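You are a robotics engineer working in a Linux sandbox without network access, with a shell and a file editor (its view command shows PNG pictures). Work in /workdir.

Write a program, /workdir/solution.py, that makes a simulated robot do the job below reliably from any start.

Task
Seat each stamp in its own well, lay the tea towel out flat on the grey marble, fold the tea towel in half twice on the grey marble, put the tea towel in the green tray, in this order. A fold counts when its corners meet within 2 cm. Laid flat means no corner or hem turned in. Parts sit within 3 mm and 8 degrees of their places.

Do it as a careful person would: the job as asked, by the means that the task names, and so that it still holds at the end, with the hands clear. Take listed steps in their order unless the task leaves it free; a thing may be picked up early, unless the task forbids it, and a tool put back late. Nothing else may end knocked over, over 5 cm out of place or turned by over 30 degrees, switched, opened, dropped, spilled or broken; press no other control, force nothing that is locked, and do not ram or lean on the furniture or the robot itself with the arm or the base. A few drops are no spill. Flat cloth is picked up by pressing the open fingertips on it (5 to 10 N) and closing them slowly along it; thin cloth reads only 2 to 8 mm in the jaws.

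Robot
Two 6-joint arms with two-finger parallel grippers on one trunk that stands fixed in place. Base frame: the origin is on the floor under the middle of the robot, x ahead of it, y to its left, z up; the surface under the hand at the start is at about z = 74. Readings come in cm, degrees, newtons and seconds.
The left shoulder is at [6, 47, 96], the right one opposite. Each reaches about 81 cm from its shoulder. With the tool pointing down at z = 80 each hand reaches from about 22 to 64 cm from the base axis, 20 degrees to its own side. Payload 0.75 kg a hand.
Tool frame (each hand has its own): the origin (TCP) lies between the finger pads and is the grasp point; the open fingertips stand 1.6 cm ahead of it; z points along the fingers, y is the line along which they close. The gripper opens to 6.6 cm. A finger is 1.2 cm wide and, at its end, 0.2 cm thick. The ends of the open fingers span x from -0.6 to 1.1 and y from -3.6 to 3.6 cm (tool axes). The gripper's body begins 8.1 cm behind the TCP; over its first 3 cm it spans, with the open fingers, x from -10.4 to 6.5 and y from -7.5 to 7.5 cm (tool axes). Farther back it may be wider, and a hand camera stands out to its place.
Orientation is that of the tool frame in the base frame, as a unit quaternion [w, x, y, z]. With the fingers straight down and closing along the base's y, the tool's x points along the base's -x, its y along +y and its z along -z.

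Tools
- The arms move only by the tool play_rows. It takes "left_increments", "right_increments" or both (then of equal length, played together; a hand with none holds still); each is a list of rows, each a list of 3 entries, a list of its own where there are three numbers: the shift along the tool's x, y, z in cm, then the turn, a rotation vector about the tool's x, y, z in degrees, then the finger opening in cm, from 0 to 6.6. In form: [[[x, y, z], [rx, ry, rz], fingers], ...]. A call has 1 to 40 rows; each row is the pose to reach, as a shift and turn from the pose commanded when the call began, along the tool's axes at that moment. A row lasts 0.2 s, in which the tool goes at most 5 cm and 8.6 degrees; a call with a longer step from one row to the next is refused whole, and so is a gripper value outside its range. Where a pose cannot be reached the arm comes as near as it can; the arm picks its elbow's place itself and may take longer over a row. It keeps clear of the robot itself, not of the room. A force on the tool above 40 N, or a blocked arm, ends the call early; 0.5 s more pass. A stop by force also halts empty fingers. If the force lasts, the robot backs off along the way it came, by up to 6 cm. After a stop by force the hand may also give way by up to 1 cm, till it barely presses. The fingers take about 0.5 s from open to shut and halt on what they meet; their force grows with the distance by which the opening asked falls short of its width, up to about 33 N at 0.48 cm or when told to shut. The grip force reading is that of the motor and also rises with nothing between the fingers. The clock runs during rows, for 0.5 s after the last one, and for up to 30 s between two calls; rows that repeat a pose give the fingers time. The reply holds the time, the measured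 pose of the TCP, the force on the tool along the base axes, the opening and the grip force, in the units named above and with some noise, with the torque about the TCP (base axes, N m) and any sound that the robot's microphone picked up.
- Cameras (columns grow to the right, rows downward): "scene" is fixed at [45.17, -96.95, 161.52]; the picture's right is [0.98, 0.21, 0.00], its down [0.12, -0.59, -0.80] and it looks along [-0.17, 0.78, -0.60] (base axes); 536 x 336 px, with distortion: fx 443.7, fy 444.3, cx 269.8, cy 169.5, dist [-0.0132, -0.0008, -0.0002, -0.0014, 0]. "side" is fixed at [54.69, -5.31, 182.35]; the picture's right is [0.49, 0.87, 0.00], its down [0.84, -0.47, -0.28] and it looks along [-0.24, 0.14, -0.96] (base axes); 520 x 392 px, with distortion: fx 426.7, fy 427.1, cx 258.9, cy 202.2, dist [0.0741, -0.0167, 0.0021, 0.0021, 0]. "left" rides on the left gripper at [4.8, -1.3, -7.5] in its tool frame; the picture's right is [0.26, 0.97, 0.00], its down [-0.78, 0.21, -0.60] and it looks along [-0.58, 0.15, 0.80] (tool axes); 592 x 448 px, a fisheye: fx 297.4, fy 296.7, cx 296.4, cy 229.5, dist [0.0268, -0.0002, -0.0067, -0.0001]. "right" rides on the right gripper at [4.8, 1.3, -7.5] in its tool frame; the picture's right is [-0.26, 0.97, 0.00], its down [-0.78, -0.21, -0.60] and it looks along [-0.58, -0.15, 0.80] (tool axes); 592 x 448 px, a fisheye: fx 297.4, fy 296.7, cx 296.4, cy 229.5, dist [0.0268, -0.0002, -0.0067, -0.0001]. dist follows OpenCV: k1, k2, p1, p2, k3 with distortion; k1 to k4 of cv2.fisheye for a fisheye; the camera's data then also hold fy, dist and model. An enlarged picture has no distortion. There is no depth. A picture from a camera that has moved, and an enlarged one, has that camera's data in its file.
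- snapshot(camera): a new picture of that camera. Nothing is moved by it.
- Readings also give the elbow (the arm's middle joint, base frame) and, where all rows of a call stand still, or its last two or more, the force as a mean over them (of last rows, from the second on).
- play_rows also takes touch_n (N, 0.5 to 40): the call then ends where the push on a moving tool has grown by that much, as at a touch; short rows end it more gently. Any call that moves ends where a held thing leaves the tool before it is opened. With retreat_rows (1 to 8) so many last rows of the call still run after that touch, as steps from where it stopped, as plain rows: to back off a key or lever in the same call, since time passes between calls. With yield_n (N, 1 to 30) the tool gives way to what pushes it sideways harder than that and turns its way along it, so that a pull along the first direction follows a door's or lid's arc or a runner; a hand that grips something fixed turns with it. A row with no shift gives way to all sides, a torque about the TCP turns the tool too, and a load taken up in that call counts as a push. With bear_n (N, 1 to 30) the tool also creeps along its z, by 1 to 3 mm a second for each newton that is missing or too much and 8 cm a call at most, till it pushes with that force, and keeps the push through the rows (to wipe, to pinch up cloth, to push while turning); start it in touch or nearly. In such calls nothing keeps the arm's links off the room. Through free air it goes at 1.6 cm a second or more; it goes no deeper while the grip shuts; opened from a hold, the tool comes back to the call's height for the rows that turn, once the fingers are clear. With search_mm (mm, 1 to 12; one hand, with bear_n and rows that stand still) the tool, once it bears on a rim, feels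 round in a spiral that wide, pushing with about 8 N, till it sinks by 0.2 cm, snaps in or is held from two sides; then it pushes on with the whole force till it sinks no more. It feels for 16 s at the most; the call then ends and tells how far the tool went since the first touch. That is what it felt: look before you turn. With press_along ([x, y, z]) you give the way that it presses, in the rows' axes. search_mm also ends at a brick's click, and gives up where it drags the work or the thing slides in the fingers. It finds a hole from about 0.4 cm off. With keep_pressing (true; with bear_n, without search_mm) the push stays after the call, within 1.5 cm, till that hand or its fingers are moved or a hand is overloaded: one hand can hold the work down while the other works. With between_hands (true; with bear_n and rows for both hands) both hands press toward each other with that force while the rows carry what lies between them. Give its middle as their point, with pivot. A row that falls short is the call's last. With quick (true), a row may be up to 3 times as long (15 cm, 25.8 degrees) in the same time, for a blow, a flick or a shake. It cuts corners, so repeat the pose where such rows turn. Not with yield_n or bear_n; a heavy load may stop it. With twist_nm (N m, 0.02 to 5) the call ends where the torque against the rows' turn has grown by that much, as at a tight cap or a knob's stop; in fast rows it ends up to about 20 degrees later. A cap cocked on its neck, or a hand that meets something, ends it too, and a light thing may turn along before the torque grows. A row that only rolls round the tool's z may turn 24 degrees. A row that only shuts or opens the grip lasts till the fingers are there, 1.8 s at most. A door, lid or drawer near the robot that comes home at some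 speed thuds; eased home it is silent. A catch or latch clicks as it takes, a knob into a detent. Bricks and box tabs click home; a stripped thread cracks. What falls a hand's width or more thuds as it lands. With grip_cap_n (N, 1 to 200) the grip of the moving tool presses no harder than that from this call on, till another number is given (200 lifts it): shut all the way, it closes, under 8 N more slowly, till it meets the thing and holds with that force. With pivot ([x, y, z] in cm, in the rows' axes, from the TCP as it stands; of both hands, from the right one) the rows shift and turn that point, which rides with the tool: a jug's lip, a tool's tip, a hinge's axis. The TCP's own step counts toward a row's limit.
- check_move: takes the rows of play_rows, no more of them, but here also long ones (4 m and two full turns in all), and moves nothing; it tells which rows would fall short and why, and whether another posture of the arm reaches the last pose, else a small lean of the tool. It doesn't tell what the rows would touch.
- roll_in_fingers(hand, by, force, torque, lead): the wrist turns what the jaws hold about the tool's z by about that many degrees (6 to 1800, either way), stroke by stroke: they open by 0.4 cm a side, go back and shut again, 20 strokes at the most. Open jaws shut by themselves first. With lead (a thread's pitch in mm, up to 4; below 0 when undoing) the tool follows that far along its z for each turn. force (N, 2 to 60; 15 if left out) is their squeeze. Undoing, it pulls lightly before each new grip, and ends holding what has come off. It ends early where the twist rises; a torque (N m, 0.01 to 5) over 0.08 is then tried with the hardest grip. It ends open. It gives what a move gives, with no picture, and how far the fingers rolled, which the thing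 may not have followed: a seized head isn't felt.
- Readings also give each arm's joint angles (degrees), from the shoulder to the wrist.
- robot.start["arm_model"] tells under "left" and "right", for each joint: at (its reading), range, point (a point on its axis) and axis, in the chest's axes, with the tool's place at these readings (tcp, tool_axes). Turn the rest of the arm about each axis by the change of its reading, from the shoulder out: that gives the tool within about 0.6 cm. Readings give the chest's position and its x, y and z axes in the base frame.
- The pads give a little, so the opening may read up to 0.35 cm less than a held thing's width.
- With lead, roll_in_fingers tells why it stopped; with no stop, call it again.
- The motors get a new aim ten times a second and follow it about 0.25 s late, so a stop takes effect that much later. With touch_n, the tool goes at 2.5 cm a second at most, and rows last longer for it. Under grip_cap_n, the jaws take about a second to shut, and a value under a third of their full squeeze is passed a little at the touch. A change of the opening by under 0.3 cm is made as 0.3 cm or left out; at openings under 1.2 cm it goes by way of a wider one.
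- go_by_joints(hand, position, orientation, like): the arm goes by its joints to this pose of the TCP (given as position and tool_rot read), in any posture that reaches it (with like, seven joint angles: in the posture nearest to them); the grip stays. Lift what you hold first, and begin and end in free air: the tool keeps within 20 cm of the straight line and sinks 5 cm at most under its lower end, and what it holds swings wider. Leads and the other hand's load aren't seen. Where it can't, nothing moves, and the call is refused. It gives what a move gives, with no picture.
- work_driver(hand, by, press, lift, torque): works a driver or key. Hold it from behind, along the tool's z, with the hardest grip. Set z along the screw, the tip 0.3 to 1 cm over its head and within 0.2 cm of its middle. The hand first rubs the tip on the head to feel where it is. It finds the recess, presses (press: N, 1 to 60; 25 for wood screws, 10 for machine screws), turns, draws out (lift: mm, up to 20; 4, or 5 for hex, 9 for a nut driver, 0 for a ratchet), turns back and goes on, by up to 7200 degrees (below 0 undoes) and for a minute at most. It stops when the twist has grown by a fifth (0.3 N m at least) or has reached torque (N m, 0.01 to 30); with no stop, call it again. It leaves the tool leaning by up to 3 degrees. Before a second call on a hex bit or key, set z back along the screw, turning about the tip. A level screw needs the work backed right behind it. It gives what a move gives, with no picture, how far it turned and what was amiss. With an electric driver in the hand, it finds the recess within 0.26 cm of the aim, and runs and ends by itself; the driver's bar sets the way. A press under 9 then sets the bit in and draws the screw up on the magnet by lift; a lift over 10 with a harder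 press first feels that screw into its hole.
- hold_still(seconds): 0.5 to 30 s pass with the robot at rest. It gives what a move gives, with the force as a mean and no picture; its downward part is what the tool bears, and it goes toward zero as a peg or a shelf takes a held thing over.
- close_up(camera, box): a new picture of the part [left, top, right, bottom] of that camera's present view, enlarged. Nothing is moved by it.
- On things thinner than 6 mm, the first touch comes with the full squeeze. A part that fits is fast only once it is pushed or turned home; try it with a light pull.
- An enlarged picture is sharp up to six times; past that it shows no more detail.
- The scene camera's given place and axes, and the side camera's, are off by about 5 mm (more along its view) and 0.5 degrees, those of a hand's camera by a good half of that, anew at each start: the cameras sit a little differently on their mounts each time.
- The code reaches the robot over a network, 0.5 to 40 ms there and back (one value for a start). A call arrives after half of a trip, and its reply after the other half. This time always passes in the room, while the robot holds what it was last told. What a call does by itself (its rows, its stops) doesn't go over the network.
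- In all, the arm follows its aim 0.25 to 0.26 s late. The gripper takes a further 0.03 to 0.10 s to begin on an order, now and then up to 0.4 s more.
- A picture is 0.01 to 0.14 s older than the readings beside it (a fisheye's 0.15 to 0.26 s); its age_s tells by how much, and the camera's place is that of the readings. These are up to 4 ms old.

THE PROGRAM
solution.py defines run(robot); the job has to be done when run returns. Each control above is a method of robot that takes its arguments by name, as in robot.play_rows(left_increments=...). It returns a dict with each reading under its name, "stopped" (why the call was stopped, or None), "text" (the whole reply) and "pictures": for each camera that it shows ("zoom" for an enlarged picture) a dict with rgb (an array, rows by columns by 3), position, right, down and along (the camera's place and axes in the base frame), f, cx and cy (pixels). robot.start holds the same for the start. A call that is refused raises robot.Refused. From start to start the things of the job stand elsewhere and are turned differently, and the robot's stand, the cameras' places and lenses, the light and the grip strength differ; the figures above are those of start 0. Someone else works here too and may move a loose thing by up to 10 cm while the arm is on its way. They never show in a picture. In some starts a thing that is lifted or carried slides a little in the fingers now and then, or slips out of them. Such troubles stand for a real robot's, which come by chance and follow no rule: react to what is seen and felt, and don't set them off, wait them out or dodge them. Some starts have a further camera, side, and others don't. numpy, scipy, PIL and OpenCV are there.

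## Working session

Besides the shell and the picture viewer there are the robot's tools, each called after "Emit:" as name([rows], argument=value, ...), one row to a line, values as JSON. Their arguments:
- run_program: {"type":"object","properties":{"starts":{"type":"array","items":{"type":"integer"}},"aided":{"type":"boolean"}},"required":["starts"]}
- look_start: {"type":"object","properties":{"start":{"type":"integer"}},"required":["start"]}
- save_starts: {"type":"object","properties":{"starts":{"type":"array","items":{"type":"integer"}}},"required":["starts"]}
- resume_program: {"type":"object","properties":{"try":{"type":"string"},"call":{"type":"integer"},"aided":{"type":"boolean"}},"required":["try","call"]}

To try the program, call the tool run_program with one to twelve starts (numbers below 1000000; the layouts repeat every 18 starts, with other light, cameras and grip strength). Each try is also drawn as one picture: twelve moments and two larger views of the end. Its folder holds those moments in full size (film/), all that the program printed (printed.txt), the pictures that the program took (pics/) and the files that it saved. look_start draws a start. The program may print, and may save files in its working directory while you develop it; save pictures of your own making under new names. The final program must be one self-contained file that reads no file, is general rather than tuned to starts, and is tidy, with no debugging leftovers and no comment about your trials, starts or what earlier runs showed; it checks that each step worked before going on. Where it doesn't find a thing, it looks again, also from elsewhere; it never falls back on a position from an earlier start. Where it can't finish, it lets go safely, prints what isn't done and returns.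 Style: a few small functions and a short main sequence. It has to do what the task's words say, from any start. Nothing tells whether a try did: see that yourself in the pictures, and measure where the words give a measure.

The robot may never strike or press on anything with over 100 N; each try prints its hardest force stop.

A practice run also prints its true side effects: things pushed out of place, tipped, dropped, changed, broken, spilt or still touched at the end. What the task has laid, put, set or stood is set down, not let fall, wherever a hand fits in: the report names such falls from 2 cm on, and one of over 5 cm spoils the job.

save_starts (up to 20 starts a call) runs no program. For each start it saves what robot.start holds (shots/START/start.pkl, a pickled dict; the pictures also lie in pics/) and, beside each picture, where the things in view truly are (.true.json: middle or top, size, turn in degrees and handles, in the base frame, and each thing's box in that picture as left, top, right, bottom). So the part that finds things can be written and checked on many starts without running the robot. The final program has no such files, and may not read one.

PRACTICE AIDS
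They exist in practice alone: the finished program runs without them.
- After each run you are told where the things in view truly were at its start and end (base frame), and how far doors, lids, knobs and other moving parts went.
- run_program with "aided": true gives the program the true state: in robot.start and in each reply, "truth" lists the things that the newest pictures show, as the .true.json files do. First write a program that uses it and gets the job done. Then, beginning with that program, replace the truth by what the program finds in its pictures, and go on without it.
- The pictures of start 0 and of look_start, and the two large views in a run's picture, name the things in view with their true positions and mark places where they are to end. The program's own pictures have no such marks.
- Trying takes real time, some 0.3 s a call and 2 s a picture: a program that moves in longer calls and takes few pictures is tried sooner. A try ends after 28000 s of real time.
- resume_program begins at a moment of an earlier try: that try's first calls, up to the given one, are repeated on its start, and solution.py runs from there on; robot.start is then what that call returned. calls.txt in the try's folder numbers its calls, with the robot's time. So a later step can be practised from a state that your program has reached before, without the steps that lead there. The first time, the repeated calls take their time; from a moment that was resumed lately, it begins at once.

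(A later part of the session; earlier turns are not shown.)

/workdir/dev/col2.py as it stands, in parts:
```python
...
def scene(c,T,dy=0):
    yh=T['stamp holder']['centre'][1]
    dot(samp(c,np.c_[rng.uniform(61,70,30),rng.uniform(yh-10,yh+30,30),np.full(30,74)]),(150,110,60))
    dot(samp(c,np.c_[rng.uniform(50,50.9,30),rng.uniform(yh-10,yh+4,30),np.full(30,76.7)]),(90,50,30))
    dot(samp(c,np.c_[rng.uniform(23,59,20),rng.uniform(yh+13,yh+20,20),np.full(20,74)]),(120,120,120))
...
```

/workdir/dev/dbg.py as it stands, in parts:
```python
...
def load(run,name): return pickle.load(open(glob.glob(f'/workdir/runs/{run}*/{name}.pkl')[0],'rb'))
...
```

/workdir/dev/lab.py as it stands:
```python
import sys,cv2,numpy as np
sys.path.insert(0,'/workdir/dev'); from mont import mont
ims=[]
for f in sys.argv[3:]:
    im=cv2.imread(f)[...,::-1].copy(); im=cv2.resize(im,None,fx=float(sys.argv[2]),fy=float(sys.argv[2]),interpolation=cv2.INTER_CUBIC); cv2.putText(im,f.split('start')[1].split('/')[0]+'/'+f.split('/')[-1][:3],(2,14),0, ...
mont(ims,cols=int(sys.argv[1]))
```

View /tmp/a.png

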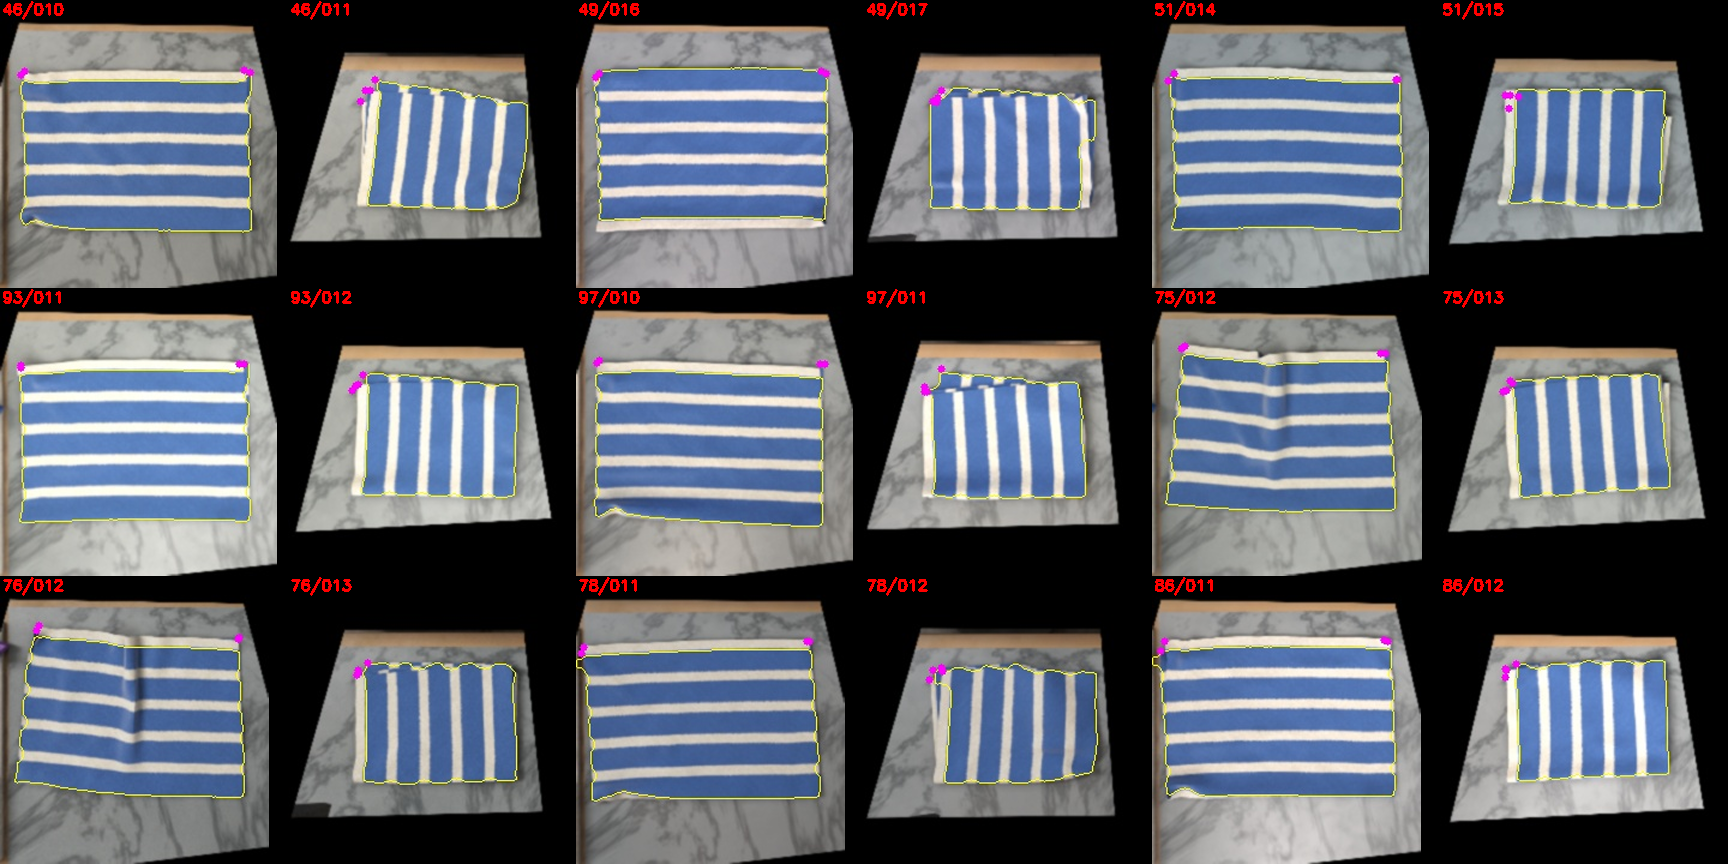

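```bash
cd /workdir; cat > dev/hems.py <<'E'
import sys,re,ast,numpy as np
np.set_printoptions(precision=1,suppress=True,floatmode='fixed')
n=np.linalg.norm
def cs(l):
    m=re.search(r'\[\[.*?\]\]',l); return m and np.array(ast.literal_eval(m[0]))
for d in sys.argv[1:]:
    L=open(d+'/log.txt').read().split('\n'); flat=None; last=None
    for l in L:
        if '] survey' in l and cs(l) is not None: last=cs(l)
        if 'CHECKPOINT flat' in l: flat=last
        if '] see_folded' in l and flat is not None:
            H=cs(l); k=[0,3,1,2] if flat[0,1]>flat[1,1] else [1,2,0,3]; F,H=flat[k],H[k]
            print(d[5:],'flat top %.1f bottom %.1f'%(n(F[0,:2]-F[1,:2]),n(F[2,:2]-F[3,:2])),'z',F[:,2]-74.1,'near %.1f far %.1f'%(n(F[0,:2]-F[2,:2]),n(F[1,:2]-F[3,:2])),'| half top %.1f bottom %.1f'%(n(H[0,:2]-H[1,:2]),n(H[2,:2]-H[3,:2])),'z',H[:,2]-74.1); break
E
python3 dev/hems.py runs/076_start* runs/077_start* runs/079_start*; grep -h "joint 2\|meet the" runs/079_start*/log.txt | cut -c1-220;  for s in 46 93 97; do sed -n '/CHECKPOINT flat/,$p' runs/079_start$s/log.txt | cut -c1-250 | head -22; done
```

```text
076_start57 flat top 30.6 bottom 29.4 z [0.8 0.0 0.0 0.9] near 43.4 far 44.3 | half top 30.8 bottom 31.4 z [1.2 0.3 0.8 0.0]
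076_start59 flat top 30.7 bottom 30.6 z [0.6 0.0 0.0 0.0] near 43.2 far 43.3 | half top 30.8 bottom 31.6 z [0.4 0.1 0.7 0.0]
076_start61 flat top 30.3 bottom 29.9 z [0.8 0.0 0.0 0.7] near 42.7 far 44.0 | half top 30.8 bottom 30.7 z [1.4 0.5 1.2 0.0]
076_start63 flat top 30.8 bottom 28.8 z [0.5 0.0 2.1 0.7] near 42.9 far 43.9 | half top 31.6 bottom 31.7 z [0.3 0.0 0.0 0.0]
076_start66 flat top 30.5 bottom 30.3 z [1.5 0.2 0.3 0.2] near 43.4 far 44.2 | half top 30.5 bottom 31.7 z [0.7 0.2 0.4 0.0]
077_start75 flat top 30.1 bottom 30.5 z [1.3 0.1 0.1 0.0] near 43.4 far 44.3 | half top 30.5 bottom 31.4 z [1.2 0.4 0.8 0.0]
077_start76 flat top 28.0 bottom 30.4 z [0.7 0.0 0.2 0.1] near 43.2 far 44.3 | half top 30.4 bottom 30.9 z [1.1 0.3 1.0 0.0]
077_start78 flat top 31.0 bottom 30.6 z [0.0 0.0 0.0 0.1] near 42.6 far 44.2 | half top 31.0 bottom 31.6 z [0.1 0.2 0.6 0.1]
077_start81 flat top 30.7 bottom 29.9 z [1.1 0.0 1.2 0.2] near 43.8 far 43.0 | half top 31.2 bottom 31.4 z [0.7 0.0 0.0 0.5]
077_start82 flat top 29.6 bottom 30.2 z [1.2 0.0 0.0 0.2] near 44.3 far 43.4 | half top 31.1 bottom 31.0 z [0.7 0.0 0.0 0.7]
077_start86 flat top 30.6 bottom 30.5 z [0.3 0.0 0.0 0.0] near 42.8 far 44.2 | half top 31.0 bottom 30.9 z [0.5 0.4 1.3 0.3]
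077_start89 flat top 30.7 bottom 30.9 z [0.0 0.0 0.0 0.3] near 42.8 far 44.1 | half top 30.9 bottom 31.4 z [0.0 0.1 0.0 0.0]
079_start46 flat top 30.1 bottom 31.5 z [0.3 0.0 0.3 0.0] near 43.1 far 44.3 | half top 30.5 bottom 31.8 z [0.1 0.1 0.0 0.0]
079_start48 flat top 30.7 bottom 30.6 z [0.6 0.0 0.0 0.1] near 43.3 far 44.4 | half top 30.7 bottom 31.6 z [0.7 0.1 0.7 0.0]
079_start49 flat top 31.0 bottom 29.9 z [0.4 0.0 0.0 0.0] near 43.7 far 44.1 | half top 31.5 bottom 31.3 z [0.0 0.0 0.6 0.0]
079_start51 flat top 30.6 bottom 30.7 z [0.6 0.2 0.0 0.0] near 44.1 far 43.8 | half top 30.9 bottom 31.7 z [0.8 0.4 0.1 0.3]
079_start91 flat top 30.6 bottom 30.1 z [0.8 0.0 0.4 0.2] near 43.6 far 44.3 | half top 31.0 bottom 26.3 z [0.6 0.0 0.5 0.0]
079_start92 flat top 28.1 bottom 30.3 z [0.0 0.0 0.5 0.3] near 39.9 far 43.3 | half top 31.3 bottom 31.6 z [0.0 0.3 0.0 0.5]
079_start93 flat top 30.3 bottom 30.8 z [1.0 0.0 0.0 0.4] near 43.3 far 44.2 | half top 30.3 bottom 31.0 z [2.4 0.2 1.5 0.0]
079_start95 flat top 30.8 bottom 30.8 z [0.0 0.0 0.0 0.5] near 42.5 far 44.3 | half top 30.9 bottom 31.5 z [0.0 0.3 0.0 0.0]
079_start97 flat top 30.5 bottom 31.2 z [0.8 0.0 0.0 0.6] near 42.2 far 44.3 | half top 30.8 bottom 31.7 z [0.7 0.2 0.0 0.0]
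   note: 247.5 play_rows ['right hand out of reach, approached as far as the arm can: row 4 (row 4: joint 2 at its end (1 is at the shoulder); short by 0.0 cm and 0.0 degrees)']
   note: 277.2 play_rows ['right hand out of reach, approached as far as the arm can: row 1 (row 1: the arm would meet the other arm; short by 0.5 cm and 2.0 degrees)']
   note: 278.5 play_rows ['right hand out of reach, approached as far as the arm can: row 1 (row 1: the arm would meet the other arm; short by 0.3 cm and 1.0 degrees)']
   note: 400.5 play_rows ['right hand out of reach, approached as far as the arm can: row 2 (row 2: the arm would meet the other arm; short by 0.4 cm and 4.0 degrees)']
   note: 282.4 play_rows ['right hand out of reach, approached as far as the arm can: row 2 (row 2: the arm would meet the other arm; short by 0.4 cm and 4.0 degrees)']
   note: 283.3 play_rows ['right hand out of reach, approached as far as the arm can: row 2 (row 2: the arm would meet the other arm; short by 0.6 cm and 1.0 degrees)']
   note: 240.4 play_rows ['right hand out of reach, approached as far as the arm can: row 3 (row 3: joint 2 at its end (1 is at the shoulder); short by 0.0 cm and 0.0 degrees)']
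   note: 289.1 play_rows ['right hand out of reach, approached as far as the arm can: row 2 (row 2: the arm would meet the other arm; short by 0.6 cm and 6.0 degrees)']
   note: 299.2 play_rows ['right hand out of reach, approached as far as the arm can: row 2 (row 2: joint 2 at its end (1 is at the shoulder); short by 0.0 cm and 0.0 degrees)']
   note: 299.9 play_rows ['right hand out of reach, approached as far as the arm can: row 1 (row 1: joint 2 at its end (1 is at the shoulder); short by 0.0 cm and 0.0 degrees)']
   note: 300.7 play_rows ['right hand out of reach, approached as far as the arm can: row 1 (row 1: joint 2 at its end (1 is at the shoulder); short by 0.0 cm and 0.0 degrees)']
CHECKPOINT flat call 142 time 214.3
[228s/636] come_down left spot [56.2 13.8] yaw 17 z miss 1.0
[236s/645] come_down right spot [29.6 13. ] yaw 17 z miss 1.0
    pressed [[26.2,33.9,74.5],[27.9,-8.3,74.4],[59.6,-7.9,74.1],[56.1,36.3,74.1]] 75.9 MAX 53.5 01/23 42.2 44.3 03/12 30.0 31.7
   note: 247.5 play_rows ['right hand out of reach, approached as far as the arm can: row 4 (row 4: joint 2 at its end (1 is at the shoulder); short by 0.0 cm and 0.0 degrees)']
[258s/721] pinch left spot [56.2 13.8] miss [-0.4 -0.2  0.1] lean 9 w 3.4 gap 0.2 roll 0.01 nearest c3 20.4 
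[258s/0] pinch right spot [29.6 13. ] miss [0.5 1.  0.5] lean 38 w 3.4 gap 0.22 roll 0.29 nearest c0 20.0 [[27.4,33.9,74.3],[27.2,-6.2,74.4],[58.9,-6.6,74.1],[57.9,33.9,74.1]]
[260s/725] lift True [0.2, 0.2] [[27.1,34.0,74.1],[27.2,-6.2,74.4],[58.9,-6.6,74.1],[57.9,33.9,74.1]] 0.9 top 76.3
[278s/809] let_go left right [[27.7,-7.5,74.2],[28.1,-7.9,74.1],[27.9,23.9,74.1],[27.5,23.0,74.2]] 0.5 top 76.1
[284s/819] see_folded sides [31.24 20.05 31.12 21.  ] misfit 1.5 [[27.7,-7.5,74.2],[28.1,-7.9,74.1],[27.9,23.9,74.1],[27.5,23.0,74.2]] 0.5 top 76.1 MAX 31.8 01/23 0.6 1.0 03/12 30.5 31.8
CHECKPOINT half call 178 time 285.4
[293s/831] come_down left spot [47.9  8.2] yaw 1 z miss 0.9
[301s/859] come_down right spot [29.5  7.9] yaw 1 z miss 0.9
    pressed [[27.4,-7.0,74.2],[27.8,-7.3,74.1],[28.2,23.9,74.1],[27.9,23.1,74.3]] 76.5 MAX 31.2 01/23 0.5 0.9 03/12 30.1 31.2
[313s/932] pinch left spot [47.9  8.2] miss [-0.2 -0.3  0.1] lean 1 w 6.4 gap 0.36 roll -0.11 nearest c3 23.3 
[312s/0] pinch right spot [29.5  7.9] miss [0.1 0.3 0.3] lean 11 w 6.4 gap 0.42 roll 0.09 nearest c0 12.8 [[27.0,-4.3,74.2],[27.6,-4.7,74.1],[28.9,21.9,74.1],[28.6,21.2,74.2]]
[314s/942] lift True [0.35, 0.42] [[27.1,-4.4,74.2],[27.7,-4.9,74.1],[28.9,21.9,74.1],[28.6,21.2,74.2]] 0.41 top 77.4
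[334s/1045] let_go left right [[26.5,2.2,74.3],[24.9,2.9,74.3],[23.5,4.3,74.1],[24.9,3.6,74.4]] 0.26 top 76.6
[340s/1055] see_folded sides [20.58 17.34 20.83 14.36] misfit 1.72 [[26.5,2.2,74.3],[24.9,2.9,74.3],[23.5,4.3,74.1],[24.9,3.6,74.4]] 0.26 top 76.6 MAX 3.7 01/23 1.7 1.6 03/12 2.1 2.0
CHECKPOINT packet call 207 time 341.2
[346s/1062] find_tray (array([41.74, 48.97]), -1.432098388671875) None None
    shut [[27.3,2.2,74.3],[25.8,2.8,74.3],[24.3,4.2,74.1],[25.8,3.5,74.4]] 76.7 MAX 3.6 01/23 1.6 1.7 03/12 2.0 2.1
CHECKPOINT flat call 139 time 206.1
[217s/752] slide right [28.87  7.  ] [ 0.  -1.7] [[25.8,34.2,74.9],[27.7,-9.1,74.1],[58.5,-8.9,74.7],[56.5,34.9,74.1]] 0.99 top 75.1
[226s/767] survey sides [52.13 30.46 46.55 31.73] misfit 9.1 12.79 hem 1 [[25.8,34.2,74.9],[27.7,-9.1,74.1],[58.5,-8.9,74.7],[56.5,34.9,74.1]] 0.99 top 75.1
[240s/785] come_down left spot [55.4 13.7] yaw 17 z miss 0.8
[247s/793] come_down right spot [28.5 12.8] yaw 17 z miss 1.3
    pressed [[26.0,34.2,75.0],[27.5,-8.6,74.1],[58.4,-9.0,74.7],[56.6,34.9,74.1]] 75.0 MAX 54.0 01/23 42.8 43.9 03/12 30.6 30.9
[259s/835] pinch left spot [55.4 13.7] miss [-0.2 -0.2  0.2] lean 7 w 3.4 gap 0.22 roll 0.12 nearest c3 19.7 
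[259s/0] pinch right spot [28.5 12.8] miss [0.4 1.  0.4] lean 31 w 3.4 gap 0.24 roll 0.55 nearest c0 20.1 [[27.1,33.8,74.7],[27.0,-6.6,74.1],[58.1,-7.6,74.4],[58.2,32.9,74.1]]
[260s/840] lift True [0.22, 0.24] [[26.5,33.4,74.6],[27.0,-6.7,74.1],[58.1,-7.6,74.4],[57.7,33.1,74.1]] 0.91 top 76.0
[278s/911] let_go left right [[28.2,-7.3,76.5],[28.5,-7.2,75.6],[28.0,23.8,74.1],[28.0,23.0,74.3]] 0.5 top 76.5
[284s/919] see_folded sides [31.2  20.69 31.22 20.69] misfit 1.03 [[28.2,-7.3,76.5],[28.5,-7.2,75.6],[28.0,23.8,74.1],[28.0,23.0,74.3]] 0.5 top 76.5 MAX 31.2 01/23 1.0 0.8 03/12 30.4 31.0
CHECKPOINT half call 188 time 285.4
[293s/930] come_down left spot [47.8  8.7] yaw 1 z miss 1.0
[301s/955] come_down right spot [29.4  8.3] yaw 1 z miss 0.8
    pressed [[27.7,-6.9,76.2],[28.3,-6.6,75.6],[28.5,23.9,74.1],[28.5,23.1,74.3]] 76.2 MAX 30.9 01/23 0.9 0.8 03/12 30.1 30.5
[311s/996] pinch left spot [47.8  8.7] miss [-0.1 -0.1  0.1] lean 1 w 6.4 gap 0.35 roll -0.05 nearest c3 22.9 
[311s/0] pinch right spot [29.4  8.3] miss [0.2 0.3 0.2] lean 13 w 6.4 gap 0.37 roll 0.32 nearest c0 11.9 [[27.3,-2.9,76.2],[28.1,-3.3,75.8],[28.2,21.4,74.1],[28.3,20.7,74.3]]
[312s/1001] lift True [0.33, 0.36] [[27.4,-3.2,76.3],[28.1,-3.6,75.8],[28.2,21.5,74.1],[28.2,20.8,74.3]] 0.42 top 77.5
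[332s/1089] let_go left right [[26.2,1.8,74.1],[25.6,2.2,74.2],[24.1,3.2,74.4],[25.5,2.5,75.4]] 0.26 top 76.2
[338s/1097] see_folded sides [20.83 16.75 20.67 15.27] misfit 1.27 [[26.2,1.8,74.1],[25.6,2.2,74.2],[24.1,3.2,74.4],[25.5,2.5,75.4]] 0.26 top 76.2 MAX 2.5 01/23 0.7 1.9 03/12 1.6 1.8
CHECKPOINT packet call 216 time 339.3
[344s/1104] find_tray (array([38.29, 49.81]), 0.6030958294868469) None None
CHECKPOINT flat call 138 time 209.3
[222s/584] come_down left spot [56.6 12.7] yaw 15 z miss 0.5
[230s/593] come_down right spot [29.7 12.5] yaw 15 z miss 1.1
    pressed [[26.5,33.3,74.9],[27.4,-8.3,74.1],[58.7,-9.0,74.8],[57.1,35.2,74.1]] 75.5 MAX 53.2 01/23 41.6 44.2 03/12 30.7 31.3
   note: 240.4 play_rows ['right hand out of reach, approached as far as the arm can: row 3 (row 3: joint 2 at its end (1 is at the shoulder); short by 0.0 cm and 0.0 degrees)']
[251s/652] pinch left spot [56.6 12.7] miss [-0.1  0.   0.1] lean 13 w 3.4 gap 0.2 roll 0.15 nearest c2 20.0 
[251s/0] pinch right spot [29.7 12.5] miss [0.5 1.  0.3] lean 34 w 3.4 gap 0.32 roll 1.05 nearest c0 20.2 [[27.8,33.6,74.6],[27.1,-6.6,74.1],[58.6,-7.2,74.6],[58.8,33.2,74.1]]
[253s/657] lift True [0.2, 0.17] [[26.9,33.1,74.6],[27.2,-6.8,74.1],[58.6,-7.2,74.4],[58.1,33.5,74.1]] 0.91 top 75.9
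[271s/733] let_go left right [[28.4,-8.0,74.8],[28.7,-8.3,74.1],[28.8,23.4,74.1],[28.8,22.8,74.3]] 0.49 top 76.2
[277s/742] see_folded sides [31.51 19.66 30.91 21.09] misfit 1.8 [[28.4,-8.0,74.8],[28.7,-8.3,74.1],[28.8,23.4,74.1],[28.8,22.8,74.3]] 0.49 top 76.2 MAX 31.7 01/23 0.8 0.6 03/12 30.8 31.7
CHECKPOINT half call 173 time 278.2
[286s/753] come_down left spot [49.   7.3] yaw 0 z miss 1.0
   note: 289.1 play_rows ['right hand out of reach, approached as far as the arm can: row 2 (row 2: the arm would meet the other arm; short by 0.6 cm and 6.0 degrees)']
[296s/794] come_down right spot [30.6  7.3] yaw 0 z miss 2.0
   note: 299.2 play_rows ['right hand out of reach, approached as far as the arm can: row 2 (row 2: joint 2 at its end (1 is at the shoulder); short by 0.0 cm and 0.0 degrees)']
   note: 299.9 play_rows ['right hand out of reach, approached as far as the arm can: row 1 (row 1: joint 2 at its end (1 is at the shoulder); short by 0.0 cm and 0.0 degrees)']
   note: 300.7 play_rows ['right hand out of reach, approached as far as the arm can: row 1 (row 1: joint 2 at its end (1 is at the shoulder); short by 0.0 cm and 0.0 degrees)']
    pressed [[28.2,-7.4,74.8],[28.5,-7.8,74.1],[29.1,23.1,74.1],[29.2,22.6,74.3]] 76.1 MAX 30.9 01/23 0.9 0.5 03/12 30.0 30.9
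[308s/843] pinch left spot [49.   7.3] miss [ 0.2 -0.1  0. ] lean 3 w 6.4 gap 0.35 roll 0.17 nearest c1 23.6 
[308s/0] pinch right spot [30.6  7.3] miss [0.8 1.1 0.2] lean 9 w 6.4 gap 0.38 roll 1.12 nearest c3 11.8 [[28.5,-4.2,74.6],[29.1,-5.2,74.1],[28.9,20.6,74.1],[29.0,20.0,74.3]]
[309s/848] lift True [0.35, 0.38] [[28.5,-4.2,74.6],[29.1,-5.2,74.1],[28.6,20.4,74.1],[28.7,19.9,74.3]] 0.41 top 77.6
[324s/931] let_go left right [[27.3,0.5,74.1],[24.1,2.5,74.2],[26.6,0.3,74.2],[27.3,0.3,74.4]] 0.26 top 76.5
```

```bash
cd /workdir; for s in 75 76; do grep "see_folded" runs/077_start$s/log.txt | cut -c1-260; done; python3 - <<'E'
import json,glob
for t in json.load(open(glob.glob('/workdir/shots/100/pics/*scene.true.json')[0] if glob.glob('/workdir/shots/100/pics/*scene.true.json') else glob.glob('/workdir/shots/100/**/*.true.json',recursive=True)[0])):
    if 'towel' in str(t): print(t)
E
python3 dev/lab.py 4 1.6 $(for s in 46 48 93 95 97 51 49; do ls runs/079_start$s/dbg/*survey.jpg | tail -1; done)
```

```text
[293s/743] see_folded sides [31.46 20.7  30.81 20.62] misfit 1.24 [[27.0,-9.6,75.3],[27.2,-9.6,74.9],[25.8,21.8,74.1],[25.8,20.9,74.5]] 0.49 top 75.4 MAX 31.4 01/23 0.4 1.0 03/12 30.5 31.4
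[424s/1149] see_folded sides [31.81 20.78 28.12 20.67] misfit 1.6 [[25.6,-6.0,75.2],[26.0,-6.4,74.9],[26.7,21.9,74.1],[26.7,21.2,74.4]] 0.48 top 76.3 MAX 28.3 01/23 0.6 0.8 03/12 27.2 28.3
[484s/1402] see_folded sides [20.85 16.2  20.03 15.65] misfit 1.51 [[26.3,1.7,74.3],[25.2,2.6,74.1],[25.0,2.3,74.6],[26.4,1.2,74.9]] 0.26 top 76.4 MAX 2.0 01/23 1.4 1.8 03/12 0.8 0.6
[298s/811] see_folded sides [31.34 19.83 31.31 21.1 ] misfit 1.67 [[26.6,-9.1,75.2],[26.9,-9.2,75.1],[26.0,21.7,74.1],[26.1,21.3,74.4]] 0.5 top 75.9 MAX 30.9 01/23 0.3 0.5 03/12 30.4 30.9
[427s/1181] see_folded sides [31.7  20.71 28.75 20.32] misfit 1.29 [[24.7,-5.6,75.2],[25.4,-6.0,75.3],[26.4,22.3,74.1],[26.6,22.1,74.3]] 0.48 top 76.2 MAX 28.3 01/23 0.8 0.3 03/12 27.8 28.3
[478s/1361] see_folded sides [21.03 16.49 20.29 15.69] misfit 1.31 [[25.7,1.8,74.4],[24.4,3.0,74.1],[25.5,1.7,74.7],[26.1,1.6,74.9]] 0.26 top 76.3 MAX 2.3 01/23 1.8 0.6 03/12 0.7 1.8
```

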